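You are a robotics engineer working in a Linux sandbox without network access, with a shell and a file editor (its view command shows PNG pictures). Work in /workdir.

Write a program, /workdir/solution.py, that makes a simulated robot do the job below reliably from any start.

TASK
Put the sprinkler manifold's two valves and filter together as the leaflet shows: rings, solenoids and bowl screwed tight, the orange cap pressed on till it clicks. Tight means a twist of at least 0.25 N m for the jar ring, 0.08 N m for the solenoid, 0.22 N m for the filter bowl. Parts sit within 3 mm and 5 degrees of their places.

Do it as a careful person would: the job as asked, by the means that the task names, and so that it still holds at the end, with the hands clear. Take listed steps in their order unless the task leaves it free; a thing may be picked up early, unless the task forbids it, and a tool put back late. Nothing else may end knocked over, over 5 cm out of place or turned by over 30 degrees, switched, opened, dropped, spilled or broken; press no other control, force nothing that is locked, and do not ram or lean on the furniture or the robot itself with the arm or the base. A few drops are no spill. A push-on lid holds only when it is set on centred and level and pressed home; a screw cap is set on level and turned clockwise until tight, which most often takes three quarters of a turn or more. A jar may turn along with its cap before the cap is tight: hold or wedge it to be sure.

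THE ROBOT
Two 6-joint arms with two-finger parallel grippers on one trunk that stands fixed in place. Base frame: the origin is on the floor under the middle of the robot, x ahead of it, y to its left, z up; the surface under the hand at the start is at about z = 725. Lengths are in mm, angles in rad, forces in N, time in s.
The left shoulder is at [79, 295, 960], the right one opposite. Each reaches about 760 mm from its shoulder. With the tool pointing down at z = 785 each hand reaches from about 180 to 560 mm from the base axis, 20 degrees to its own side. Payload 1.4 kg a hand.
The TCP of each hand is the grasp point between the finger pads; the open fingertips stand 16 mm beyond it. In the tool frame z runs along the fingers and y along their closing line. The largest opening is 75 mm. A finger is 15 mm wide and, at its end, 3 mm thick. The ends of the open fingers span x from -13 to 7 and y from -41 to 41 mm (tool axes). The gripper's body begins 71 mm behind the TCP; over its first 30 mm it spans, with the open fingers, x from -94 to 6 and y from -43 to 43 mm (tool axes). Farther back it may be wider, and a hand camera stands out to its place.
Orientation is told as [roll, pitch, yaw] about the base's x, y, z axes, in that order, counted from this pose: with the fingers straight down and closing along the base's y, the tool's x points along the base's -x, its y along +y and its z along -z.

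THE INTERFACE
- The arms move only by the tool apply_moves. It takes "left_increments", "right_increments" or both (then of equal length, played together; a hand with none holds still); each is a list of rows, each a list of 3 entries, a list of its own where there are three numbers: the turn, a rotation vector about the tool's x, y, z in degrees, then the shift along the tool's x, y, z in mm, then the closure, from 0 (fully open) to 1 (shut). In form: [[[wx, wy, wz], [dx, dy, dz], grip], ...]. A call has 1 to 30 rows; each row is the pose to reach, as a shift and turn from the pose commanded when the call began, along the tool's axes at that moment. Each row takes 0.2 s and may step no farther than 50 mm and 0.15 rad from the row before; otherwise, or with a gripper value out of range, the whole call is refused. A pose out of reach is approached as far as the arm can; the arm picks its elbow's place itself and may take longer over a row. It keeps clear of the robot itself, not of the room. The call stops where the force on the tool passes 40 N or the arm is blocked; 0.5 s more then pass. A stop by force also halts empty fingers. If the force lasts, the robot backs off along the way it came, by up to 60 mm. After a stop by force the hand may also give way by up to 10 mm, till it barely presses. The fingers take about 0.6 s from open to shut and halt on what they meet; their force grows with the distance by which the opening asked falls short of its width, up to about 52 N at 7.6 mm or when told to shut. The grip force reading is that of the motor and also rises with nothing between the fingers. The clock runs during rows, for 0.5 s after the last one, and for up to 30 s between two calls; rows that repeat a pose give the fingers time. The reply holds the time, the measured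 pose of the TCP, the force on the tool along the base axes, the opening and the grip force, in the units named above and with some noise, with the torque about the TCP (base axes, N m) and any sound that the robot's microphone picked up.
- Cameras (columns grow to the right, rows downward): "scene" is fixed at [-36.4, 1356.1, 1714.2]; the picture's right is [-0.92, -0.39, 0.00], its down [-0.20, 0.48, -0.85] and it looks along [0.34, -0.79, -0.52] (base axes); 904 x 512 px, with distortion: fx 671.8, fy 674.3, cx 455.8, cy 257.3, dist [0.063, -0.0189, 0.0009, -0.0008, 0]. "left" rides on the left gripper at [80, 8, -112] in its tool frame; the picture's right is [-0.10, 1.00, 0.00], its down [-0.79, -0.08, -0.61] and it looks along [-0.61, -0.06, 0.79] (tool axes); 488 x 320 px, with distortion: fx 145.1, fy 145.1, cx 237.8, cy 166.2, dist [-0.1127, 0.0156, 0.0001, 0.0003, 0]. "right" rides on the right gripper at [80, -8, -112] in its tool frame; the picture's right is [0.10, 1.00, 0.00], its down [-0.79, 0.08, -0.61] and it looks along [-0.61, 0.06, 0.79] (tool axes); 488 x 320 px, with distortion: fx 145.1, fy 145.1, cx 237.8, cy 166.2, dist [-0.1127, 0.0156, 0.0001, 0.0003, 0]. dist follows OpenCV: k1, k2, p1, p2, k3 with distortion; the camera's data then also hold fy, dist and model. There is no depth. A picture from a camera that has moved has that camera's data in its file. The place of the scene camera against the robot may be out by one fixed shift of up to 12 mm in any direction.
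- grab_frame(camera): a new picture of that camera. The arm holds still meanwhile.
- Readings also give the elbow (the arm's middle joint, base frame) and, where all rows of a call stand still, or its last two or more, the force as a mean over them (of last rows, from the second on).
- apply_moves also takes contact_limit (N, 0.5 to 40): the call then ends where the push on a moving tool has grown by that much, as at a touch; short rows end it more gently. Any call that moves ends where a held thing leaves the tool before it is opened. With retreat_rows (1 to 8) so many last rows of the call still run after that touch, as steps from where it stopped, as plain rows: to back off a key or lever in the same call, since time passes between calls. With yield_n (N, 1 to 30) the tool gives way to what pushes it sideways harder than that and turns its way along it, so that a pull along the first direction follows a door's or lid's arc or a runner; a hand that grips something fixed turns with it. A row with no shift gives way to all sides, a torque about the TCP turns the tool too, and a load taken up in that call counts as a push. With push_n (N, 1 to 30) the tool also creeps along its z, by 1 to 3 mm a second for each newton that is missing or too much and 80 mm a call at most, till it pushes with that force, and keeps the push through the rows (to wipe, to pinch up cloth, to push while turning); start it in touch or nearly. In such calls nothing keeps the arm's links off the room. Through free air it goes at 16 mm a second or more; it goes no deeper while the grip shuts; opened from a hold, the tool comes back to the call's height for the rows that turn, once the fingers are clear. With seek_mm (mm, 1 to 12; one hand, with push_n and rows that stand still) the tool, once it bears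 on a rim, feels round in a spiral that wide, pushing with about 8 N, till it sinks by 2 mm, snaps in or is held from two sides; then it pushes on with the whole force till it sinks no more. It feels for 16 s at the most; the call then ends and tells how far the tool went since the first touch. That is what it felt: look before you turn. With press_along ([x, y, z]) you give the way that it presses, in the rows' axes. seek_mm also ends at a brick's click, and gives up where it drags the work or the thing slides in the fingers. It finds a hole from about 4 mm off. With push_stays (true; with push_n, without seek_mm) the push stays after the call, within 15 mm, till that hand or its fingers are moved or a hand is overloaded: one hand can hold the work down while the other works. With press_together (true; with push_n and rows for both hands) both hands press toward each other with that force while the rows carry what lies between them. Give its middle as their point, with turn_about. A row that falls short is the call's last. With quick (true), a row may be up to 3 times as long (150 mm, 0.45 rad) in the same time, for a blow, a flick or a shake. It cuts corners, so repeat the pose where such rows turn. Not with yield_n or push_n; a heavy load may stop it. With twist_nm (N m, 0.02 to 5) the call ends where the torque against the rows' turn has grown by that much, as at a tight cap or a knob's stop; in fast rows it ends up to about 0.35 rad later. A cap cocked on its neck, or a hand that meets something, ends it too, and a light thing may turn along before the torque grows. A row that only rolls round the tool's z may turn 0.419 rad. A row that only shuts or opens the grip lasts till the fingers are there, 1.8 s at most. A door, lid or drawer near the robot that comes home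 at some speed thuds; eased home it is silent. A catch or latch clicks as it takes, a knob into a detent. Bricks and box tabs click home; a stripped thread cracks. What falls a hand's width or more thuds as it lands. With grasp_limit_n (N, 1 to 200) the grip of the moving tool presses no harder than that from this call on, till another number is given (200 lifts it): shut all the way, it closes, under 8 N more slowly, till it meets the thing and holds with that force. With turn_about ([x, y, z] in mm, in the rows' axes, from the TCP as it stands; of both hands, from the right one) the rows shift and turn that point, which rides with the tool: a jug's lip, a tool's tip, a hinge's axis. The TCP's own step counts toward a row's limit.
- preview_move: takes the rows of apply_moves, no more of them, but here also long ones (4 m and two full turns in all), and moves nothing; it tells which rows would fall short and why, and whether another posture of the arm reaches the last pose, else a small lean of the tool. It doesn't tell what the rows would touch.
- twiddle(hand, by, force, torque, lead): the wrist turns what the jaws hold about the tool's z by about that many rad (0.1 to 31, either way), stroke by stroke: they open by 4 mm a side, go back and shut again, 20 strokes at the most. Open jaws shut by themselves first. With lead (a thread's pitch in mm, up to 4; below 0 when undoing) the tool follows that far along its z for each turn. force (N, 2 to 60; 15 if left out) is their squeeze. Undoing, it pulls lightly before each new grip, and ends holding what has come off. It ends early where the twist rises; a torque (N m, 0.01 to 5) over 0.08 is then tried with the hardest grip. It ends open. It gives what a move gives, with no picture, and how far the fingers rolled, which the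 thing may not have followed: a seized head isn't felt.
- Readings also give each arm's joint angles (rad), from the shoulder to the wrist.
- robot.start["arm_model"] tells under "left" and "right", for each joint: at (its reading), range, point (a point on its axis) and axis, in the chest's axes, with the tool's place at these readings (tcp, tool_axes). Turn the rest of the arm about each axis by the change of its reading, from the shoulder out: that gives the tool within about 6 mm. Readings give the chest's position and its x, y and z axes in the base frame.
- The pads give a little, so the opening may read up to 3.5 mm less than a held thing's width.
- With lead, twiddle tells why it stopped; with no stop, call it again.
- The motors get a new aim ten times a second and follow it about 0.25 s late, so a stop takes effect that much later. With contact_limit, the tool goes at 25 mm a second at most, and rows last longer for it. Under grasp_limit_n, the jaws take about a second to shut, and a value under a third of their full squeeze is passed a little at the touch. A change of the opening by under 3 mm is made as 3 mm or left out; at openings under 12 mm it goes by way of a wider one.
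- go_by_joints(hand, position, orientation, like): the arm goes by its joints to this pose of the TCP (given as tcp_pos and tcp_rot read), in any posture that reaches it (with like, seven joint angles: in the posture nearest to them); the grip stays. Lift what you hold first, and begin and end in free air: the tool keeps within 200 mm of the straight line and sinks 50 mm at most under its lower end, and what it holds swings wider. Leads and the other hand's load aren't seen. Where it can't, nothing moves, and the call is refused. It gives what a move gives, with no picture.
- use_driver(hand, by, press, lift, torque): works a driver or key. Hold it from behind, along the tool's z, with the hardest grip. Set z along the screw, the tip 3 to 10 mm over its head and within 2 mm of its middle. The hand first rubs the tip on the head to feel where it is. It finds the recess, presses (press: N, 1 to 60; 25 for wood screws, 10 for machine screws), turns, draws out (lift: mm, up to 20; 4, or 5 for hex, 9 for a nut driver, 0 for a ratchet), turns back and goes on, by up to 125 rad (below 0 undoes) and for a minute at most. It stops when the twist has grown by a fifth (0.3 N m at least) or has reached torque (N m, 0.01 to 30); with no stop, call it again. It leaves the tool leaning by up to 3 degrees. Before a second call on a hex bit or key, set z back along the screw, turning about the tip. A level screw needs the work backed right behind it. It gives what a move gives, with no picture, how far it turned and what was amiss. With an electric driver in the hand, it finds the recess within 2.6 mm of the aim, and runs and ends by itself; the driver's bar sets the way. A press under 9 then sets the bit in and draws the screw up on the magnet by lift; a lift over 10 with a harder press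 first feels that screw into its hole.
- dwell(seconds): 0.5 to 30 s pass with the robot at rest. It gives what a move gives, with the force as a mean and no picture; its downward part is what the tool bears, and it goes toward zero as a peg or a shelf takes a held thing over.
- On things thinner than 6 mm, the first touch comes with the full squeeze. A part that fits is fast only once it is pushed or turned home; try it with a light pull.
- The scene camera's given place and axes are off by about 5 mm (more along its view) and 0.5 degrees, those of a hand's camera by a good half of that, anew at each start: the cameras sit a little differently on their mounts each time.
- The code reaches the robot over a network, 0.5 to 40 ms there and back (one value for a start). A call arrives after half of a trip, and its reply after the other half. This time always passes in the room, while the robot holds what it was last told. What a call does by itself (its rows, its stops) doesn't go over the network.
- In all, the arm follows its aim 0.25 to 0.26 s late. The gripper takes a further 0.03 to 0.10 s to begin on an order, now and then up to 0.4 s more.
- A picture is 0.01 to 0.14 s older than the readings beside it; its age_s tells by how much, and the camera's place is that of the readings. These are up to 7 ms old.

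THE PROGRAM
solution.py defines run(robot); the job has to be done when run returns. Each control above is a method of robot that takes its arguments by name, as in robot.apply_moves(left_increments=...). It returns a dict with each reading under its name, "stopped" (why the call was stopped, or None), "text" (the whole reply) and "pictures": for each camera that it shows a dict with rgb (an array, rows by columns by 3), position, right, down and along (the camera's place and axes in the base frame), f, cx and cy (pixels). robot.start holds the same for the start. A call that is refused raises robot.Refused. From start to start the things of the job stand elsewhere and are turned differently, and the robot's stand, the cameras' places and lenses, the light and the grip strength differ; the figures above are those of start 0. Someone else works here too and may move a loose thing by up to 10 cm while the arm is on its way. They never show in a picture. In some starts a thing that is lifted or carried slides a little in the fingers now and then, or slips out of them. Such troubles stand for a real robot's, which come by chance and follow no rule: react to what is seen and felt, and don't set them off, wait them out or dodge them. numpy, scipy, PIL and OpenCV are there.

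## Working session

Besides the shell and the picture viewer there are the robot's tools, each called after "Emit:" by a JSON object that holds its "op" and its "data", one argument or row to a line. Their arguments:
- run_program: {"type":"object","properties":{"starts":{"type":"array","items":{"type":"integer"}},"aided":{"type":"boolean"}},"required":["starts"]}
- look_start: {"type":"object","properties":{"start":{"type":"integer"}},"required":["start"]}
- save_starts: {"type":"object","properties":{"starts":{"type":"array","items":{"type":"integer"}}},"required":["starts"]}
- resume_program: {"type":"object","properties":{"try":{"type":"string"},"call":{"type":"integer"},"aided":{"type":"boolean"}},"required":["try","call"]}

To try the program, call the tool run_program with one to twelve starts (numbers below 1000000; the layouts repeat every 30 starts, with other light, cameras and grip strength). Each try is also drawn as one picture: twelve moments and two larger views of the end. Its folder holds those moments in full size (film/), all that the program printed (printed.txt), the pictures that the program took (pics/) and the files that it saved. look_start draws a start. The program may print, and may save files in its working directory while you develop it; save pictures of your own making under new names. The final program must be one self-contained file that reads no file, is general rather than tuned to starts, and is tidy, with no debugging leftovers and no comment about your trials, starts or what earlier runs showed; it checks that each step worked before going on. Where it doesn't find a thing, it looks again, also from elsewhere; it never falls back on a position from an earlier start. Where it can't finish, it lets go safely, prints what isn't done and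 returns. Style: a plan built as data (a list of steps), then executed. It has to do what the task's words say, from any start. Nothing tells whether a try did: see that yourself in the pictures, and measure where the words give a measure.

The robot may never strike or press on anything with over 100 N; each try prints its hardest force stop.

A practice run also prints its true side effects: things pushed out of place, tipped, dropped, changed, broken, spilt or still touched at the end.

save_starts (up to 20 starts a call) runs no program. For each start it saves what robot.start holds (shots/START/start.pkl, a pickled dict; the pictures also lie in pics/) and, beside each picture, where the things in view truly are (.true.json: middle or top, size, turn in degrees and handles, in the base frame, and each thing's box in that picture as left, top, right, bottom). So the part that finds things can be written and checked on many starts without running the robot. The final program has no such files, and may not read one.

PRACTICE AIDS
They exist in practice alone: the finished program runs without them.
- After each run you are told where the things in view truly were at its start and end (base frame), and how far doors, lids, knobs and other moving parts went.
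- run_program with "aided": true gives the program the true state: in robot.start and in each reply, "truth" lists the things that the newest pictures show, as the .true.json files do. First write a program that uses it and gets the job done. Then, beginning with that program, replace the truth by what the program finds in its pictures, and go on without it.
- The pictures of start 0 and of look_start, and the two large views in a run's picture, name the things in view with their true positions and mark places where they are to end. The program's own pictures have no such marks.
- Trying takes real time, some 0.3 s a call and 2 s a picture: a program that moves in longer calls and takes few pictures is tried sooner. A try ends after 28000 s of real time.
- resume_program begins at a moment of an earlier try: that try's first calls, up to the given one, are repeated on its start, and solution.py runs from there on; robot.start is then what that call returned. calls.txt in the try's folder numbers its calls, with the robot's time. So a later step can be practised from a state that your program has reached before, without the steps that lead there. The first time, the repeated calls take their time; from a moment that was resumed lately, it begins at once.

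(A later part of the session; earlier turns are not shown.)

```bash
cd /workdir; cat src/i_skills.py src/j_fitting.py
```

```text
# ---------------------------------------------------------------- taking and setting down

def refit(bench, part, views, doubt, centre=None, reaches=(5, 3)):
    """Fit a part's pose to pictures; tell the share of its outline that was found."""
    centre = part.middle if centre is None else centre
    motion, _, share = fit_bodies(views, [part.body], bench.all_but(part), centre, doubt, reaches)
    note("refit", part.kind.name, len(views), untwist(motion, part.middle) * ([57] * 3 + [1] * 3), share)  #dbg
    part.pose = motion @ part.pose
    return share


def tool_for(target, hold, near):
    """The tool's pose that brings a held part to the target, rolled to be most like another."""
    m = target[:3, :3].T @ near[:3, :3] @ hold[:3, :3]
    return target @ frame(turn(Z, np.arctan2(m[1, 0] - m[0, 1], m[0, 0] + m[1, 1]))) @ inverse(hold)


def home_in(arm, tool, point, away, across, height=1., bias=np.zeros(6), tries=4):
    """Come to a pose from one side, again and again, till what the joints' friction leaves of
    the way is made up for. The miss is judged at a point; the correction is returned."""
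    for attempt in range(tries):
        aim = twist(bias, point) @ tool
        if attempt:
            arrived = arm.through([moved(aim, k * away + s * tool[:3, 1])
                                   for k, s in ((.7, 0), (1, 2), (1, 0), (.65, 0), (.3, 0), (0, 0), (0, 0))])
        else:
            arrived = arm.straight(aim, 7)
        if not arrived:
            raise Trouble("the hand was stopped")
        miss = untwist(tool @ inverse(arm.pose), point)
        note("miss", miss * ([57] * 3 + [1] * 3))  #dbg
        if norm(miss[3:5]) < across and abs(miss[5]) < height or attempt == tries - 1:
            return bias + np.r_[np.zeros(5), miss[5]] / 2
        bias = bias + np.clip(miss, -3, 3) * (.8 if attempt < 1 else .55)


def clear_of(bench, arm, tool, openings, wanted):
    """The nearest pose on the fingers' straight way out of a pose at which they have room."""
    backs = moved(tool, np.arange(25, 106, 10)[:, None] * way_out(tool))
    angles, obstacles = arm.angles_for(backs), bench.obstacles()
    room = np.min([bench.room(arm, angles, obstacles, opening) for opening in openings], 0)
    return backs[np.where(slack(angles) > .02, np.minimum(room, wanted), -np.inf).argmax()]


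def come_near(bench, arm, tool, opening):
    bench.park(bench.other(arm))
    arm.set_opening(opening)
    bench.travel(arm, clear_of(bench, arm, tool, [opening], 11))


def withdraw(bench, arm):
    arm.straight(clear_of(bench, arm, arm.aim, (0, 25, 50, FULL_OPENING), 7), 8)


def held_at(kind, tool, pose, grip):
    """A part's pose in the tool's frame once the fingers have brought it into their middle."""
    hold = inverse(tool) @ pose @ shift(*kind.shape.middle)
    axis = unit(hold[:3, 2] * [1, 0, 1])
    place = hold[:3, 3] * [1, 0, 1] + inverse(grip)[:3, 3] * Y
    return frame(np.stack([np.cross(Y, axis), Y, axis], 1), place) @ shift(*-kind.shape.middle)


def reach_for(bench, part, leg):
    """Bring the open fingers round a part, if it is still there; the grip is returned."""
    grip = inverse(part.pose) @ leg.take
    come_near(bench, leg.arm, leg.take, open_width(leg.radius))
    view = bench.look(leg.arm)
    here, *others = Finder(bench, part.kind, [Evidence(view, bench, (part,))], (part,)).around(part.pose)
    found(bench, part, here, [view], "reach", others)  #dbg
    if (here.quality < 0 or norm((here.pose - part.pose) @ np.r_[part.kind.shape.middle, 1]) > 4
            or any(other.likely and other.worth > 3 * here.worth for other in others)):
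        raise Trouble(f"the {part.kind.name} has moved")
    refit(bench, part, part.views + [view], spread(.3 * DEG, (1, 1, .3)))
    tool, part.views = part.pose @ grip, []
    home_in(leg.arm, tool, tool[:3, 3], 6 * way_out(tool), 1.3, .9, tries=3)
    return grip


def take(bench, part, leg):
    arm, kind = leg.arm, part.kind
    grip = reach_for(bench, part, leg)
    arm.squeeze(kind.squeeze)
    note("shut", arm["opening"], 2 * leg.radius, arm["gripper_force"])  #dbg
    if not max(2 * leg.radius - 5, 1) < arm["opening"] < 2 * leg.radius + 2:
        raise Trouble(f"the fingers missed the {kind.name}")
    arm.part, arm.width = part, arm["opening"]
    arm.hold = arm.taken = held_at(kind, arm.pose, part.pose, grip)
    if not arm.straight(moved(arm.aim, 22 * Z), 6):
        raise Trouble(f"the {kind.name} does not come away")


def unseat(bench, part):
    """On its stand a soft ring's wall cannot be got at. It is pinched across and worked up and
    sideways, twisting to and fro, so that it comes to lie askew."""
    part.pose = frame(EYE, part.middle - part.kind.shape.middle)
    _, leg = Stance(bench, Grips(pinches(part.kind)), part.pose, bench.obstacles(part)).best(3)
    if leg is None:
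        raise Trouble(f"no way to take the {part.kind.name}")
    arm, share = leg.arm, np.arange(1, 71) / 70
    reach_for(bench, part, leg)
    arm.squeeze(7, 2 * leg.radius - 8)
    aside = arm.aim[:3, 1] * bench.random.choice((-1, 1))
    turns = np.outer(np.arccos(np.cos(14 * np.pi * share)) / np.pi, -20 * DEG * Z)
    tools = twist(np.c_[turns, np.outer(share, 14 * Z) + np.outer(share ** 2, 10 * aside)], part.middle) @ arm.aim
    for stroke in np.split(tools, 7):
        arm.through(stroke)
    arm.set_opening(open_width(leg.radius))
    withdraw(bench, arm)


def check_hold(bench, arm, views):
    """Measure the held part. It is taken to sit as it was gripped, unless the pictures are
    clearly better met if it has slid between the pads or swung about the closing line."""
    part, tool = arm.part, arm.pose
    pad, fits = carry(tool, 8 * Z), []
    for swing, doubt, reaches in [(0, (.5, .5), (4, 3))] + [(s, (3, 2), (8, 4, 3)) for s in (0, -14, 14)]:
        part.pose = twist(np.r_[swing * DEG * tool[:3, 1], 0, 0, 0], pad) @ tool @ arm.taken
        doubt = spread(np.array([.5, doubt[0], .5]) * DEG, (doubt[1], .6, doubt[1]), tool[:3, :3])
        fits.append((refit(bench, part, views, doubt, pad, reaches), inverse(tool) @ part.pose))
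    share, arm.hold = fits[0]
    if max(fit[0] for fit in fits) > 1.15 * share + .02:
        share, arm.hold = max(fits, key=lambda fit: fit[0])
        arm.taken = arm.hold
    note("hold", np.array([f[0] for f in fits]), arm.taken is arm.hold)  #dbg
    part.pose = tool @ arm.hold
    mark(bench, part, views)  #dbg
    return share


def watch(bench, arm, point):
    """Bring the other hand's camera to where it sees a point from the side."""
    watcher = bench.other(arm)
    own = unit((point - (arm.pose @ arm.mount)[:3, 3]) * [1, 1, 0])
    choices = []
    for cost, tool in islice(bench.viewpoints(watcher, point, 160, 35 * DEG, -30 * DEG * watcher.side), 30):
        sight = unit((point - (tool @ watcher.mount)[:3, 3]) * [1, 1, 0])
        choices.append((cost + 3 * (sight @ own) ** 2, tool))
    if not choices:
        return []
    bench.travel(watcher, min(choices, key=lambda choice: choice[0])[1])
    return [watcher]


def let_go(arm):
    """Take the strain off the arm and open the fingers."""
    part, arm.part = arm.part, None
    part.pose = arm.pose @ arm.hold
    arm.through([arm.pose])
    arm.set_opening(open_width(arm["opening"] / 2 + 1 + part.kind.soft))


def set_down(bench, leg):
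    arm, part = leg.arm, leg.arm.part
    bench.travel(arm, moved(tool_for(leg.target, arm.hold, leg.put), 20 * Z))
    check_hold(bench, arm, [bench.look(arm)])
    arm.straight(moved(tool_for(leg.target, arm.hold, leg.put), -3.5 * Z), 5)
    let_go(arm)
    part.pose = frame(leg.target[:3, :3], np.r_[part.pose[:2, 3], leg.target[2, 3]])
    withdraw(bench, arm)
# ---------------------------------------------------------------- fitting

@dataclass(frozen=True)
class Narrow:
    """Where a part has to find its way: its lip goes over a post or into a bore."""
    rim: float              # the height of the post's or bore's rim above the board
    radius: float
    slant: float = 0        # the lip comes down with its near edge low over a post, its far edge into a bore
    lip: float = 0          # the height of the lip on the part


@dataclass(frozen=True)
class Step:
    """Heights are those of the part's foot above the board."""
    kind: Kind
    port: str
    narrow: Narrow
    rest: float             # where it comes to rest
    guides: tuple = ()      # the kinds of parts that it is aimed at, if not the port itself
    fasten: object = None   # how it is then screwed or pressed on
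    home: float = None      # and where that leaves it
    torque: float = None    # N m
    pitch: float = None

    def pose(self, bench, height):
        return bench.manifold @ shift(*PORTS[self.port], height)

    def plan_leg(self, bench, part):
        if self.kind.soft:
            return plan_leg(bench, part, self.pose(bench, self.narrow.rim + 3), slants=(self.narrow.slant / 2, self.narrow.slant))
        return plan_leg(bench, part, self.pose(bench, self.rest), sweep=3 if self.torque else 0,
                        slants=(0, self.narrow.slant)[:1 + bool(self.narrow.slant)])

    def misfit(self, bench, pose):
        """How far a part is off the port's axis, how it leans and how high it is."""
        local = inverse(self.pose(bench, 0)) @ pose
        middle = carry(local, self.kind.shape.middle) - self.kind.shape.middle
        return norm(middle[:2]), angle_between(local[:3, 2], Z), middle[2]

    def is_placed(self, bench, part):
        offset, lean, height = self.misfit(bench, part.pose)
        return offset < 3.5 and lean < (20 if self.kind.soft else 8) * DEG and height < self.rest + 3.5

    def is_done(self, bench, part):
        _, lean, height = self.misfit(bench, part.pose)
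        fast = not self.fasten or lean < 5 * DEG and height < self.home + 2 and (part.tight or not self.torque)
        return self.is_placed(bench, part) and fast


def sight(bench, step, arms):
    """Measure the held part against its guides in the same pictures, so the cameras' errors cancel."""
    views = [bench.look(arm) for arm in arms]
    parts = [p for p in bench.parts if p.port == step.port and p.kind in step.guides]
    guides = [p.body for p in parts] or placed(bench.manifold, [MOUTHS[step.port]])
    others = [body for body in bench.all_but(*parts) if parts or norm(body[1][:3, 3] - guides[0][1][:3, 3]) > 1]
    others.append((arms[0].part.body[0], arms[0].pose @ arms[0].hold))
    centre = step.pose(bench, step.narrow.rim)[:3, 3]
    for view in views:
        doubt = spread(1e-4, (.9, .9, .2), along(unit(centre - view.eye))[:3, :3])
        motion, _, share = fit_bodies([view], guides, others, centre, doubt, (3,), above=centre[2] - 40)
        note("guide", untwist(motion, centre)[3:], share)  #dbg
        view.pose, view.hands = inverse(motion) @ view.pose, placed(inverse(motion), view.hands)
    return check_hold(bench, arms[0], views)


class Insertion:
    """Sets a held part in its place as one does by hand: it comes down slanting and a little
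    short, slides on till its low edge meets the wall, and straightens as it sinks."""

    def __init__(self, bench, step, arm, near):
        self.bench, self.step, self.arm, self.arms, self.near = bench, step, arm, [arm], near
        self.narrow, self.bias = step.narrow, np.zeros(6)
        if step.kind.soft:
            self.forward = unit(near[:3, 1] * [1, 1, 0]) * -np.sign(arm.hold[1, 3])
        else:
            self.forward = unit(np.cross(near[:3, 1], Z))
            self.forward *= np.sign(self.forward @ (near[:3, 3] - self.arm.shoulder[:3, 3]))
        self.across = np.cross(Z, self.forward)
        self.seat = step.rest + self.narrow.lip - self.narrow.rim

    @property
    def point(self):
        return self.step.pose(self.bench, self.narrow.rim)[:3, 3]

    def tool(self, up, ahead=0., aside=0., slant=0., roll=0.):
        """The tool's pose with the lip's middle so far from the rim's."""
        level = self.step.pose(self.bench, self.narrow.rim - self.narrow.lip)
        lean = twist(np.r_[roll * self.forward - slant * self.across, np.zeros(3)], self.point + up * Z)
        tool = lean @ moved(tool_for(level, self.arm.hold, self.near), up * Z)
        return moved(tool, ahead * self.forward + aside * self.across)

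    def play(self, *stations):
        """Run through stations (the arguments of tool), in small steps from each to the next."""
        stations = np.array([np.r_[station, np.zeros(5)][:5] for station in stations])
        rows = [row for a, b in zip(stations, stations[1:])
                for row in np.linspace(a, b, int(norm((a - b) * [1, 1, 1, 50, 50]) / 2) + 2)[1:]]
        if not self.arm.through([twist(self.bias, self.point) @ self.tool(*row) for row in rows]):
            raise Trouble("the hand was stopped")

    @property
    def depth(self):
        """How far the lip is below the rim."""
        lip = carry(self.arm.pose @ self.arm.hold, self.narrow.lip * Z)
        return self.point[2] - lip[2]

    def reachable(self, slant):
        """As much of a slant as the arm can reach."""
        slants = slant * np.linspace(1, 0, 5)
        angles = self.arm.angles_for(np.array([self.tool(-2, 3, 0, s) for s in slants]))
        return slants[np.minimum(slack(angles), .04).argmax()]

    def approach(self):
        """Bring the part over whatever stands on the port, and the other hand's camera beside it."""
        bench, step = self.bench, self.step
        top = max([self.narrow.rim] + [step.misfit(bench, p.pose)[2] + p.kind.length
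                                       for p in bench.parts if p.port == step.port])
        up, slant = top + 11 + self.narrow.lip - self.narrow.rim, max(self.narrow.slant, 0)
        bench.travel(self.arm, self.tool(up, slant=slant))
        self.arms += watch(bench, self.arm, step.pose(bench, top)[:3, 3])
        sight(bench, step, self.arms)
        self.bias = home_in(self.arm, self.tool(up - 4, slant=slant), self.point, 5 * Z, 1.2, 2, tries=3)

    def hover(self, ahead, aside, slant):
        up = 4 + self.narrow.radius * abs(slant)
        self.bias = home_in(self.arm, self.tool(up + 1, ahead, aside, slant), self.point, 5 * Z, 9, 9, self.bias, 1)
        sight(self.bench, self.step, self.arms)
        self.bias = home_in(self.arm, self.tool(up, ahead, aside, slant), self.point, 5 * Z, .5, 1.2, self.bias)
        state(self.bench, self.arm, self.step, "entry")  #dbg
        return up, ahead, aside, slant

    def enter(self, start):
        """Get the lip past the rim; where it catches, circle a little."""
        _, ahead, aside, slant = start
        self.play(start, *[(-1.2, ahead, aside, slant), (-1.7, 2, aside, slant), (-3.2, 1)] * bool(slant), (-4.5,))
        state(self.bench, self.arm, self.step, "enter")  #dbg
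        if self.depth < 2.2:
            self.play((-4.5,), *[(-3.5, 3 * np.cos(a) - 1.5, 3 * np.sin(a)) for a in np.arange(8) * 72 * DEG], (-4.5,))
            state(self.bench, self.arm, self.step, "circled")  #dbg
        return self.depth > min(2, -self.seat - 1)

    def sink(self):
        """Go down to the seat; where the part jams, rock it."""
        low = self.seat - 2
        if low < -4.5:
            self.play((-4.5,), (low,))
            state(self.bench, self.arm, self.step, "sink")  #dbg
        for rock in np.array([2.5, 5]) * DEG:
            if self.depth < -self.seat - 1.5:
                self.play((low,), *[(low - 1, 2 * np.cos(a), 2 * np.sin(a), self.reachable(-rock * np.cos(a)), -rock * np.sin(a))
                                    for a in np.arange(7) * 72 * DEG], (low - 1,))
                state(self.bench, self.arm, self.step, "rocked")  #dbg
        return self.depth > -self.seat - 2

    def attempt(self, number):
        slant = self.reachable(self.narrow.slant * (number % 3 < 2))
        short = np.clip(self.narrow.radius / 4, 1.2, 3) if slant else .4
        aside = (0, 0, 0, 1, -1, .7, -.7)[number]
        if self.enter(self.hover(-short, aside, slant)) and self.sink():
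            sight(self.bench, self.step, self.arms)
            state(self.bench, self.arm, self.step, "seated")  #dbg
            if self.depth > -self.seat - 3.2:
                return True
        self.arm.straight(moved(self.arm.aim, (max(self.depth, 0) + 10) * Z), 5)
        return False

    def insert(self):
        if not any(self.attempt(number) for number in range(7)):
            raise Trouble(f"the {self.step.kind.name} does not go in")

    def hook(self):
        """A ring that is held by its wall is hooked over the post, drawn against it and levelled."""
        slant = self.reachable(self.narrow.slant)
        station = (2, 2, 0, slant)
        self.play(self.hover(-2, 0, slant), (2, -2, 0, slant), station)
        for _ in range(2):
            sight(self.bench, self.step, self.arms)
            miss = (self.arm.pose @ self.arm.hold)[:3, 3] - self.point
            ahead, aside = miss @ self.forward, miss @ self.across
            state(self.bench, self.arm, self.step, "hooked")  #dbg
            if ahead > -.9 and abs(aside) < .6:
                break
            before, station = station, np.add(station, (0, .9 * max(-ahead - .3, 0), -.9 * aside, 0))
            self.play(before, station)
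        self.play(station, (-2, *station[1:3], min(slant, 4 * DEG)))
        state(self.bench, self.arm, self.step, "levelled")  #dbg


def press(arm, point, forces, travel=np.inf):
    """Push straight down on a point, harder and harder, till there is a snap or the hand has gone
    so far. The command runs ahead by what the joints give, so the hand keeps its place and its angle."""
    aim, start, bias = arm.aim, arm.pose, np.zeros(6)
    for force in forces:
        angles = arm.angles_for(twist(bias, point) @ aim)
        arm.follow([angles + arm.give(angles, point, -force * Z)], 3)
        drift = untwist(arm.pose @ inverse(start), point)
        note("press", force, drift[3:], sounds(arm))  #dbg
        if "snap" in arm.reply["text"] or -drift[5] > travel or arm.reply["stopped"]:
            break
        bias = bias - drift * [.5, .5, .5, .75, .75, 0]
    arm.follow([arm.angles_for(aim)], 6)


def snap_on(bench, step, part):
    """Press on the middle of a cap with the shut fingers' lower corner."""
    point, choices, obstacles = carry(part.pose, part.kind.length * Z), [], bench.obstacles()
    for arm in bench.arms:
        offset = point - arm.shoulder[:3, 3]
        swing, tilt = grid(np.arange(-45, 46, 15) * DEG, np.arange(15, 71, 5) * DEG)
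        tools = tool_pose(point, np.arctan2(offset[1], offset[0]) + swing, tilt) @ shift(*-CORNERS[0])
        angles = arm.angles_for(moved(tools, 8 * Z))
        costs = reach_cost(angles) + 2 * tilt + abs(swing) + 10 / np.clip(bench.room(arm, angles, obstacles, 0), .1, 7)
        costs = np.where(slack(angles) > .15, costs, np.inf)
        choices.append((costs.min(), arm, tools[costs.argmin()]))
    cost, arm, tool = min(choices, key=lambda choice: choice[0])
    if cost > 10:
        raise Trouble(f"no way to press on the {part.kind.name}")
    come_near(bench, arm, tool, 0)
    bench.look(arm)
    bias = home_in(arm, moved(tool, 4 * Z), point, 5 * Z, 1, 1.2)
    arm.straight(twist(bias, point) @ moved(tool, -1.5 * Z), 3)
    press(arm, point, range(5, 36, 5))
    withdraw(bench, arm)


def push_down(bench, step, part):
    """Push a ring down its post with the open fingertips, one on its high side and one on its low."""
    rim, width = step.pose(bench, step.narrow.rim)[:3, 3], 2 * step.narrow.radius + 4.5
    stance = Stance(bench, Grips(pinches(part.kind)), step.pose(bench, step.narrow.rim - 2.4), bench.obstacles(part))
    stance.costs += 3 * abs(stance.rolled[:, :3, 0] @ unit(part.axis * [1, 1, 0]))
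    _, leg = stance.best(1)
    if leg is None:
        raise Trouble(f"no way to press on the {part.kind.name}")
    above = max(part.middle[2] + part.kind.length / 2 + width / 2 * norm(part.axis[:2]) - rim[2], 0)
    arm, rotation, point = leg.arm, frame(leg.take[:3, :3]), rim + above * Z
    tool = moved(rotation, point - min(carry(rotation, CORNERS[:2]), key=lambda corner: corner[2]))
    come_near(bench, arm, moved(tool, 3 * Z), width)
    error = arm["opening"] - width
    if abs(error) > .7:
        arm.set_opening(width + 8)
        arm.set_opening(width - error)
    bench.look(arm)
    bias = home_in(arm, moved(tool, 8 * Z), rim, 5 * Z, 9, 9, tries=1)
    bench.look(arm)
    bias = home_in(arm, moved(tool, 3 * Z), rim, 5 * Z, .5, 1.2, bias)
    arm.straight(twist(bias, rim) @ moved(tool, -2 * Z), 2)
    press(arm, point, (1, 2, 3, 4, 5.5, 7, 9, 11, 14, 17, 20, 24, 28), above + 14)
    arm.straight(moved(tool, 4 * Z), 6)
    withdraw(bench, arm)


def best_stroke(bench, part, pose):
    """The grip and the angle for the strokes that screw a part down to a pose."""
    stance, choices = Stance(bench, Grips.of(part.kind), pose, bench.obstacles(part)), []
    for sweep in (13, 11, 9, 7, 5, 3):
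        cost, leg = stance.best(sweep)
        choices.append((cost + 25 / sweep, leg, sweep * 10 * DEG))
    _, leg, span = min(choices, key=lambda choice: choice[0])
    if leg is None:
        raise Trouble(f"no way to turn the {part.kind.name}")
    return leg, span


def arc(tool, centre, start, end, step=.14):
    """Poses of the tool on its way clockwise round an upright axis."""
    angles = np.linspace(start, end, int(abs(end - start) / step) + 2)[1:]
    return twist(np.outer(-angles, np.eye(6)[2]), centre) @ tool


def screw(bench, step, part):
    """Turn a part clockwise, stroke by stroke, till it is down and the twist stops the hand at once."""
    leg, span = best_stroke(bench, part, step.pose(bench, step.home))
    arm, grip, height = leg.arm, inverse(leg.target) @ leg.take, step.misfit(bench, part.pose)[2]
    part.pose = step.pose(bench, height)
    note("stroke", arm.hand, span / DEG, angle_between(leg.take[:3, 2], -Z) / DEG)  #dbg
    come_near(bench, arm, part.pose @ grip, open_width(leg.radius))
    bench.look(arm)
    arm.straight(part.pose @ grip, 7)
    torque, stalls, heights, turned = 1.1 * step.torque, 0, [height], 0.
    while len(heights) * span < 2 * np.pi * ((step.rest - step.home) / step.pitch + 3) and not part.tight:
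        tool, centre = part.pose @ grip, part.pose[:3, 3]
        if turned:
            arm.through([*arc(tool, centre, turned, 0), tool])
        arm.squeeze(part.kind.squeeze)
        if abs(arm["opening"] - 2 * leg.radius + 1.5) > 4:
            raise Trouble(f"the fingers missed the {part.kind.name}")
        start, pace = arm.pose, .14 if height > step.home + 1.6 else .08
        free = arm.through(arc(moved(tool, -1.5 * Z), centre, 0, span, pace), twist_nm=torque)
        stalled = "torque" in (arm.reply["stopped"] or "")
        turned = -untwist(arm.pose @ inverse(start), centre)[2]
        note("turn", turned / DEG, arm["opening"], arm["gripper_force"], sounds(arm))  #dbg
        if free:
            arm.through([arm.pose])
        arm.set_opening(open_width(leg.radius))
        height = max(height - step.pitch * turned / (2 * np.pi), step.home - 1)
        if len(heights) % 3 == 0 or not free or height < step.home + 2.5 or part.kind.radius < 15:
            bench.loosen(.3 if free else 1.5)
            view, part.pose = bench.look(arm), step.pose(bench, height)
            refit(bench, part, [view], spread(1 * DEG, (.8, .8, 1.5)))
            found(bench, part, None, [view], "screw")  #dbg
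            offset, _, height = step.misfit(bench, part.pose)
            if offset > 3.5:
                raise Trouble(f"the {part.kind.name} is off its thread")
        part.pose = step.pose(bench, height)
        heights.append(height)
        stalls = stalls + 1 if stalled and turned < 15 * DEG else 0
        if height < step.home + 1.5:
            # Fingers that slip on a part that is down have turned it harder than was asked.
            slipping = (sum(h < step.home + 1.5 for h in heights) - 1) * span > 2 * np.pi * (2.5 / step.pitch + .5)
            part.tight = stalls >= 2 or slipping
        elif stalls >= 2:
            torque, stalls = 1.5 * torque, 0
            if torque > 3 * step.torque:
                break
    withdraw(bench, arm)
```

```bash
cd /workdir; cat src/k_job.py src/h_plan.py
```

```text
# ---------------------------------------------------------------- the job

def valve_steps(port):
    return [Step(DIAPHRAGM, port, Narrow(50, 21, -4 * DEG, 8), 35.3),
            Step(SPRING, port, Narrow(61.3, 5, 10 * DEG), 55, (DIAPHRAGM,)),
            Step(BONNET, port, Narrow(50, 21, -4 * DEG), 46.3),
            Step(RING, port, Narrow(74.6, 16.5, 5 * DEG, 15), 48, (BONNET,), screw, 39.5, .25, 3),
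            Step(PLUNGER, port, Narrow(83.3, 4), 77.2, (BONNET,)),
            Step(SOLENOID, port, Narrow(107.2, 4), 88.3, (BONNET, PLUNGER), screw, 83.5, .08, 1.5)]


PLAN = [step for pair in zip(valve_steps("middle valve"), valve_steps("right valve")) for step in pair] + [
    Step(GASKET, "filter", Narrow(50, 20, 12 * DEG), 49, (), push_down, 36.8),
    Step(SCREEN, "filter", Narrow(50, 13, -5 * DEG), 42),
    Step(BOWL, "filter", Narrow(50, 20, 2.5 * DEG), 48.7, (), screw, 39.5, .22, 3),
    Step(CAP, "filter", Narrow(130.5, 7.5, 8 * DEG), 126, (BOWL,), snap_on, 119.5)]


def examine(bench, step, part):
    """Measure a part in its pictures; tell whether it is there."""
    finder = Finder(bench, part.kind, [Evidence(view, bench, (part,)) for view in part.views], (part,))
    finds = finder.around(part.pose)
    if step.misfit(bench, part.pose)[0] < 30:
        finds += [finder.judge(step.pose(bench, height), spread(1 * DEG, (.8, .8, 1.5)))
                  for height in np.arange(step.home or step.rest, step.rest + 4, 3)]
    best = max(finds, key=lambda find: find.worth)
    found(bench, part, best, part.views, "examine", finds, step)  #dbg
    if best.likely:
        part.pose = best.pose
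    return best.likely


def locate(bench, step):
    """The part for a step, seen from close by. If it isn't where it was, it is sought near there
    and then all over the bench."""
    refuted, surveys = [], 0
    while len(refuted) < 6:
        loose = [part for part in bench.parts if part.kind is step.kind and not part.port]
        if bench.missing(step.kind) and surveys < (1 if loose else 3):
            search_bench(bench, refuted)
            surveys += 1
            continue
        if not loose:
            break
        part = min(loose, key=lambda part: min(step.misfit(bench, part.pose)[0], 35))
        if part.views and examine(bench, step, part) and step.is_placed(bench, part):
            return part
        part.views = bench.look_closely(part.middle)
        if examine(bench, step, part):
            return part
        bench.parts.remove(part)
        refuted.append(part)
        take_stock(bench, part.views, [step.kind], refuted)
    raise Missing(f"the {step.kind.name} is not to be found")


def put_in(bench, step, leg):
    """Set the held part in its place and let go of it; it keeps pictures of the result."""
    arm, part, insertion = leg.arm, leg.arm.part, Insertion(bench, step, leg.arm, leg.put)
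    insertion.approach()
    if part.kind.soft:
        insertion.hook()
    else:
        insertion.insert()
    if step.fasten is screw:
        for watcher in insertion.arms[1:]:
            bench.park(watcher)
        arm.through(arc(arm.aim, insertion.point, 0, 30 * DEG))
    elif step.fasten is snap_on:
        press(arm, insertion.point, range(5, 31, 5))
    let_go(arm)
    bench.loosen(.4)
    withdraw(bench, arm)
    part.views = [bench.look(each) for each in (insertion.arms[:1] if step.fasten is screw else insertion.arms)]


def bring(bench, step, part):
    """Carry a part to its place, or as far toward it as one grip allows."""
    leg = step.plan_leg(bench, part)
    if leg is None:
        return dislodge(bench, step, part)
    origin = part.pose
    take(bench, part, leg)
    try:
        put_in(bench, step, leg) if leg.last else set_down(bench, leg)
    except Trouble as trouble:
        note("put back", trouble)  #dbg
        if leg.arm.part:
            set_down(bench, replace(leg, put=leg.take, target=origin))
        raise trouble


def dislodge(bench, step, part):
    """Do something about a part that cannot be taken as it lies."""
    if part.kind.soft and norm(part.middle - carry(bench.board, GASKET_STAND)) < 15:
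        unseat(bench, part)
    elif part.kind.soft and step.misfit(bench, part.pose)[0] < 8:
        push_down(bench, step, part)
    else:
        bench.parts.sort(key=lambda other: other is part)
        shove(bench, part)


def shove(bench, part):
    raise Trouble(f"no way to take the {part.kind.name}")


def free_hands(bench):
    """Put down what is still held, open the fingers and draw the hands back from whatever they are at."""
    for arm in bench.arms:
        with suppress(Trouble):
            if arm.part:
                pose = arm.pose @ arm.hold
                floor = bench.on_top(carry(pose, part_balls(arm.part.kind)[:, :3]))[:, 2].max()
                arm.straight(moved(arm.aim, (lowered(arm.part.kind, pose, floor) - pose)[:3, 3]), 8, contact_limit=12)
        with suppress(Trouble):
            if arm.part:
                let_go(arm)
            elif arm.closure > 1 - (arm["opening"] - 2) / FULL_OPENING:
                arm.set_opening(open_width(arm["opening"] / 2 + 1))
            if bench.room(arm, arm.readings[None], bench.obstacles())[0] < 8 or arm.reply["stopped"]:
                withdraw(bench, arm)


def carry_out(bench, step):
    """Look at the part and make the next move with it, again and again, till the step is seen to be done."""
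    idle, lowest, last = 0, np.inf, None
    for _ in range(12):
        part = None
        try:
            part = locate(bench, step)
            height = step.misfit(bench, part.pose)[2]
            note("STEP", part.kind.name, step.port, np.array(step.misfit(bench, part.pose)) * [1, 57.3, 1], idle)  #dbg
            if step.is_done(bench, part):
                part.pose, part.port, part.views = step.pose(bench, step.home or step.rest), step.port, []
                return
            idle, lowest = (idle + 1, lowest) if height > lowest - 1 else (0, height)
            if step.fasten and step.is_placed(bench, part) and (idle < 2 or height < step.rest - 2.5):
                part.views = []
                step.fasten(bench, step, part)
            else:
                idle, lowest = 0, np.inf
                bring(bench, step, part)
        except Missing:
            raise
        except (Trouble, bench.robot.Refused) as trouble:
            print(f"{step.kind.name}, {step.port}: {trouble}")
            troubled(bench, step, trouble)  #dbg
            last = trouble
            bench.loosen(1.5)
            if isinstance(trouble, Slipped):
                part.pose = frame(EYE, bench.on_top(part.middle[None])[0])
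            for each in bench.parts:
                each.views = []
            free_hands(bench)
    raise Trouble(last or f"the {step.kind.name} does not stay in its place")


def run(robot):
    bench, steps = Bench(robot), list(PLAN)
    try:
        search_bench(bench)
        while steps:
            carry_out(bench, steps[0])
            steps.pop(0)
    except (Trouble, robot.Refused) as trouble:
        print(f"Given up: {trouble}. Not done:", "; ".join(f"{step.kind.name} ({step.port})" for step in steps))
    free_hands(bench)
    for arm in bench.arms:
        with suppress(Trouble):
            bench.park(arm)
    if not steps:
        print("The valves and the filter are put together.")
# ---------------------------------------------------------------- planning grips and regrips

ROLLS = np.arange(36) * 10 * DEG
CORNERS = np.array([(6.5, 0, 16), (-6, 0, 16), (-94, 43, -69), (-94, -43, -69), (6, 45, -48), (6, -45, -48),
                    (105, 22, -105), (105, -22, -105), (-80, 0, -115)])


def open_width(radius):
    return min(2 * radius + 13, FULL_OPENING)


def band_grips(kind):
    """Grips across a part's round bands: the tool's pose on the part, half the width held and a cost."""
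    for (radius, low, high), tilt, beyond in product(kind.bands, np.arange(-180, 180, 5) * DEG, (3.5, 7, 11, 16)):
        # The fingertips reach that far beyond the part's axis.
        tool, forward = tool_pose(np.zeros(3), 0., tilt), 1 if tilt >= 0 else -1
        tips = carry(tool, CORNERS[:2])
        heights = np.arange(low - 10, high + 10, max((high - low) / 25, .5)) - tips[:, 2].mean()
        tools = shift(forward * (beyond - (forward * tips[:, 0]).max()), 0, heights) @ tool
        line = np.arange(low + .125, high, .25)
        x, _, z = np.moveaxis(carry(inverse(tools), np.outer(line, Z)), -1, 0)
        inset = np.minimum.reduce([16 - z, 6.5 - x, x + 9, (x - np.interp(z, *FINGER.T[:2])) * .7, z + 15])
        touch = np.clip(inset / 4, 0, 1)
        length = touch.sum(1) / 4 + 1e-6
        balls = hand_balls(2 * radius)
        points = carry(tools, balls[:, :3])
        margin = (kind.shape.distance(points, radius + .5) - balls[:, 3]).min(1)
        good = np.flatnonzero((margin > 1.2) & (kind.shape.distance(points) - balls[:, 3] > -.2).all(1)
                              & (length > min(2.4, .15 * (high - low))))
        cost = (8 / np.clip(length, 1.5, 18) + abs(touch @ line / (4 * length) - kind.length / 2) / 60
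                + 4 / np.clip(inset.max(1), 1.5, 7) + 3 / np.clip(margin, 1.2, 5))
        if len(good):
            for i in sorted({good[cost[good].argmin()], *good[np.linspace(0, len(good) - 1, 5).round().astype(int)]}):
                yield tools[i], radius, cost[i]


def tips_at(place, tilt):
    """The tool's pose with the lowest stretch of the fingertips just above a place."""
    tool = tool_pose(np.zeros(3), 0., tilt)
    low, high = sorted(carry(tool, CORNERS[:2]), key=lambda corner: corner[2])
    return moved(tool, place - low - (high - low) * [1, 1, 0] * np.interp(abs(tilt), (0, 30 * DEG), (.5, .12)))


def wall_grips(kind):
    """A soft ring stays round when it is held by its wall."""
    half = np.ptp(kind.shape.corners[:, 0]) / 2
    for tilt, side in product(np.arange(-20, 61, 5) * DEG, (1, -1)):
        yield tips_at((0, side * (kind.radius - half), .7), tilt), half, 2 * abs(tilt)


def pinches(kind):
    """Grips across a soft ring, with the fingers reaching well below it."""
    for tilt in np.arange(-30, 41, 5) * DEG:
        yield tips_at((0, 0, -6.8), tilt), kind.radius, 3 * abs(tilt - 20 * DEG)


class Grips:
    """The ways to hold a kind of part, but for the roll about its axis."""

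    def __init__(self, grips):
        self.tools, self.radii, self.costs = (np.array(a) for a in zip(*grips))
        self.costs -= self.costs.min()
        # A slant about these axes lowers the edge near the hand or, held by the wall, the edge across from it.
        aside, ahead = np.sign(self.tools[:, 1:2, 3].round(3)), np.sign(self.tools[:, :1, 2])
        self.slant_axes = np.where(aside, aside * X, -ahead * Y)

    @staticmethod
    @cache
    def of(kind):
        return Grips(wall_grips(kind) if kind.soft else band_grips(kind))


def way_out(tools):
    """The direction in which open fingers leave a part: up and back, square to the closing line."""
    closing = tools[..., :3, 1]
    return unit(Z - closing * closing[..., 2:] - .5 * tools[..., :3, 2])


def reach_cost(angles):
    spare = slack(angles)
    return np.where(spare > .06, .06 / np.maximum(spare, .06) + .1 * norm(angles[..., 4:]) ** 2, np.inf)


class Stance:
    """A pose of a part, with the cost of each grip and roll for each arm. The costs are first
    guessed from reach alone; those that matter are then checked against the obstacles."""

    def __init__(self, bench, grips, pose, obstacles, wanted=None, toll=0., sweep=0, slants=(0,)):
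        self.bench, self.grips, self.pose, self.obstacles, self.toll = bench, grips, pose, obstacles, toll
        self.rolled = pose @ frame(turn(Z, ROLLS))
        self.costs = np.full((2, len(self.grips.costs), len(ROLLS)), np.inf, np.float32)
        self.checked = np.zeros(self.costs.shape[:2], bool)
        self.sweep, self.slants = sweep, slants
        for a, arm in enumerate(bench.arms):
            chosen = np.flatnonzero(np.ones(len(self.grips.costs)) if wanted is None else wanted[a])
            upward = np.einsum("rj,gjk->grk", self.rolled[:, 2], self.grips.tools[chosen])
            lowest = (upward[..., :3] @ CORNERS.T).min(-1) + upward[..., 3]
            g, r = np.nonzero((lowest > BOARD_TOP - BOARD_THICK + .5) & (upward[..., 2] < -.15))
            tools = np.array([self.tools(chosen[g], r, slant) for slant in slants])
            needed, *wished = reach_cost(arm.angles_for(tools))
            self.costs[a, chosen[g], r] = needed + np.minimum(sum(wished), 1.5) + 3 * tools[0, :, 2, 1] ** 2
        self.least = self.with_sweep(self.costs).min(-1)

    def tools(self, g, r, slant=0):
        grips = self.grips.tools[g]
        if slant and grips.size:
            grips = frame(Rotation.from_rotvec(slant * self.grips.slant_axes[g]).as_matrix()) @ grips
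        return self.rolled[r] @ grips

    def with_sweep(self, costs):
        """A part that is to be screwed must also be free to turn clockwise for some way."""
        return np.max([np.roll(costs, k, -1) for k in range(self.sweep + 1)], 0)

    def check(self, a, g):
        arm, rolls = self.bench.arms[a], np.flatnonzero(np.isfinite(self.costs[a, g]))
        tools, radius = np.array([self.tools(g, rolls, slant) for slant in self.slants]), self.grips.radii[g]
        back = moved(tools[0], 25 * way_out(tools[0]))
        balls = np.vstack([hand_balls(open_width(radius)), finger_balls(2 * radius)])
        tips = balls[:, 2] > 5
        room = gaps(self.obstacles, carry(tools, balls[:, :3]), balls[:, 3], 10).min(0)
        at_tips = room[:, tips].min(1)
        elsewhere = np.minimum(room[:, ~tips].min(1),
                               gaps(self.obstacles, carry(back, balls[:, :3]), balls[:, 3], 10).min(1))
        penalty = 1 / np.clip(at_tips, .1, 4) + 5 / np.maximum(elsewhere, .1) - .75
        free = (at_tips > .6) & (elsewhere > 2) & (slack(arm.angles_for(back)) > .03)
        self.costs[a, g, rolls] += np.where(free, penalty, np.inf)
        self.least[a, g], self.checked[a, g] = self.with_sweep(self.costs[a, g]).min(), True

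    def tool(self, a, g):
        return self.tools(g, self.with_sweep(self.costs[a, g]).argmin())

    def best(self, sweep):
        """The cheapest grip that is free to sweep so far: its cost and a leg that goes nowhere."""
        self.sweep = sweep
        self.least = self.with_sweep(self.costs).min(-1)
        while np.isfinite(self.least).any():
            costs = self.least + self.grips.costs
            a, g = np.unravel_index(costs.argmin(), costs.shape)
            if self.checked[a, g]:
                tool = self.tool(a, g)
                return costs[a, g], Leg(self.bench.arms[a], self.grips.radii[g], tool, tool, self.pose, True)
            self.check(a, g)
        return np.inf, None


@dataclass
class Leg:
    """One carry of a part, with the tool's poses for taking it and for setting it down."""
    arm: Arm
    radius: float
    take: np.ndarray
    put: np.ndarray
    target: np.ndarray
    last: bool


def turned_over(kind, pose):
    return pose @ frame(turn(X, np.pi), Z * kind.length)


def resting_poses(kind):
    """The ways in which a part lies still on a level floor at the origin, standing first."""
    r, z = kind.shape.corners.T
    hull = cv2.convexHull(np.c_[r, z].astype(np.float32))[:, 0].astype(float)
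    poses = [frame()]
    for a, b in zip(hull, np.roll(hull, -1, 0)):
        side, centre = unit(b - a), np.array([0, kind.length / 2]) - a
        if min(a[0], b[0]) > 0 and side[1] > .3 and 2 < centre @ side < norm(b - a) - 2:
            pose = frame(turn(Y, np.arctan2(side[1], side[0])))
            poses.append(lowered(kind, moved(pose, -carry(pose, kind.shape.middle))))
    return poses


def lowered(kind, pose, floor=0.):
    """The pose, moved up or down till the part touches a level floor."""
    r, z = kind.shape.corners.T
    lowest = pose[2, 3] + (z * pose[2, 2] - r * norm(pose[2, :2])).min()
    return moved(pose, Z * (floor - lowest))


def free_spots(bench, part, count=9):
    """Level places on the table and the board, well apart, with room around them."""
    size = part.kind.shape.radius + 4
    x, y = grid(np.arange(-290, -50, 15.), np.arange(-300, 301, 15.))
    floors = np.where(x < -BOARD_HALF[0], -BOARD_THICK, 0)
    spots = carry(bench.board, np.c_[x, y, floors])
    things = bench.fixture(part)[1:] + bench.scenery(part)[1:]
    room = gaps(things, spots + 8 * Z, size, 50)
    spots = spots[(room > 8) & (abs(x + BOARD_HALF[0]) > size) & (spots[:, 0] > 280)]
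    if not len(spots):
        return []
    worth = gaps(things, spots + 8 * Z, size, 50) - abs(spots[:, 1]) / 15
    chosen = []
    while len(chosen) < count and np.isfinite(worth).any():
        chosen.append(spots[worth.argmax()])
        worth[norm(spots - chosen[-1]) < 55] = -np.inf
    return chosen


def cheapest(layers):
    """The cheapest way through one stance of each layer: its cost and its legs (from, to, arm, grip)."""
    while True:
        grip_costs = layers[0][0].grips.costs
        totals, trail = np.zeros(len(layers[0])), []
        for before, after in zip(layers, layers[1:]):
            leaving = np.array([s.least for s in before]) + totals[:, None, None]
            arriving = np.array([s.least + s.toll for s in after]) + leaving.min(0) + grip_costs
            totals = arriving.min((1, 2))
            trail.append((before, after, leaving.argmin(0), arriving))
        k, legs = totals.argmin(), []
        if not np.isfinite(totals[k]):
            return np.inf, None
        for before, after, source, arriving in reversed(trail):
            a, g = np.unravel_index(arriving[k].argmin(), arriving[k].shape)
            legs.insert(0, (before[source[a, g]], after[k], a, g))
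            k = source[a, g]
        unchecked = [(s, a, g) for *ends, a, g in legs for s in ends if not s.checked[a, g]]
        if not unchecked:
            return totals.min(), legs
        for stance, a, g in unchecked:
            if not stance.checked[a, g]:
                stance.check(a, g)


def first_leg(bench, part, legs):
    note("plan", part.kind.name, [(bench.arms[a].hand, round(np.arctan2(s.grips.tools[g][0, 2], -s.grips.tools[g][2, 2]) / DEG), np.round(carry(s.grips.tools[g], 16 * Z)[2], 1).item(), np.round(t.pose[:3, 2:].T.ravel(), 1).tolist()) for s, t, a, g in legs])  #dbg
    start, stop, a, g = legs[0]
    part.pose = start.pose
    return Leg(bench.arms[a], start.grips.radii[g], start.tool(a, g), stop.tool(a, g), stop.pose, len(legs) == 1)


def plan_leg(bench, part, goal, **demands):
    """The first leg of the best way to bring a part to its goal, by up to two places on the
    bench; None if there is no way."""
    kind, grips, obstacles = part.kind, Grips.of(part.kind), bench.obstacles(part)
    starts = [Stance(bench, grips, pose, obstacles)
              for pose in [part.pose] + [turned_over(kind, part.pose)] * kind.reversible]
    end = Stance(bench, grips, goal, obstacles, **demands)
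    cost, legs = cheapest([starts, [end]])
    if cost > 6:
        wanted = np.isfinite(np.min([s.least for s in starts + [end]], 0))
        stops = []
        for spot in free_spots(bench, part):
            standing, *lying = resting_poses(kind)
            stops.append(Stance(bench, grips, moved(standing, spot), obstacles, wanted, 2))
            if abs(part.axis[2] - 1) > .3:
                leans = (0, -9 * DEG, 9 * DEG) if kind.length < 2 * kind.radius else (0,)
                for pose, lean, heading in product(lying, leans, np.arange(8) * 45 * DEG):
                    pose = lowered(kind, frame(turn(Z, heading) @ turn(Y, lean)) @ pose)
                    stops.append(Stance(bench, grips, moved(pose, spot), obstacles, wanted, 2.5 + 6 * abs(lean)))
        for count in (1, 2):
            if stops and cost > 7 * count - 1:
                cost, legs = min((cost, legs), cheapest([starts] + [stops] * count + [[end]]), key=lambda c: c[0])
    return legs and first_leg(bench, part, legs)
```

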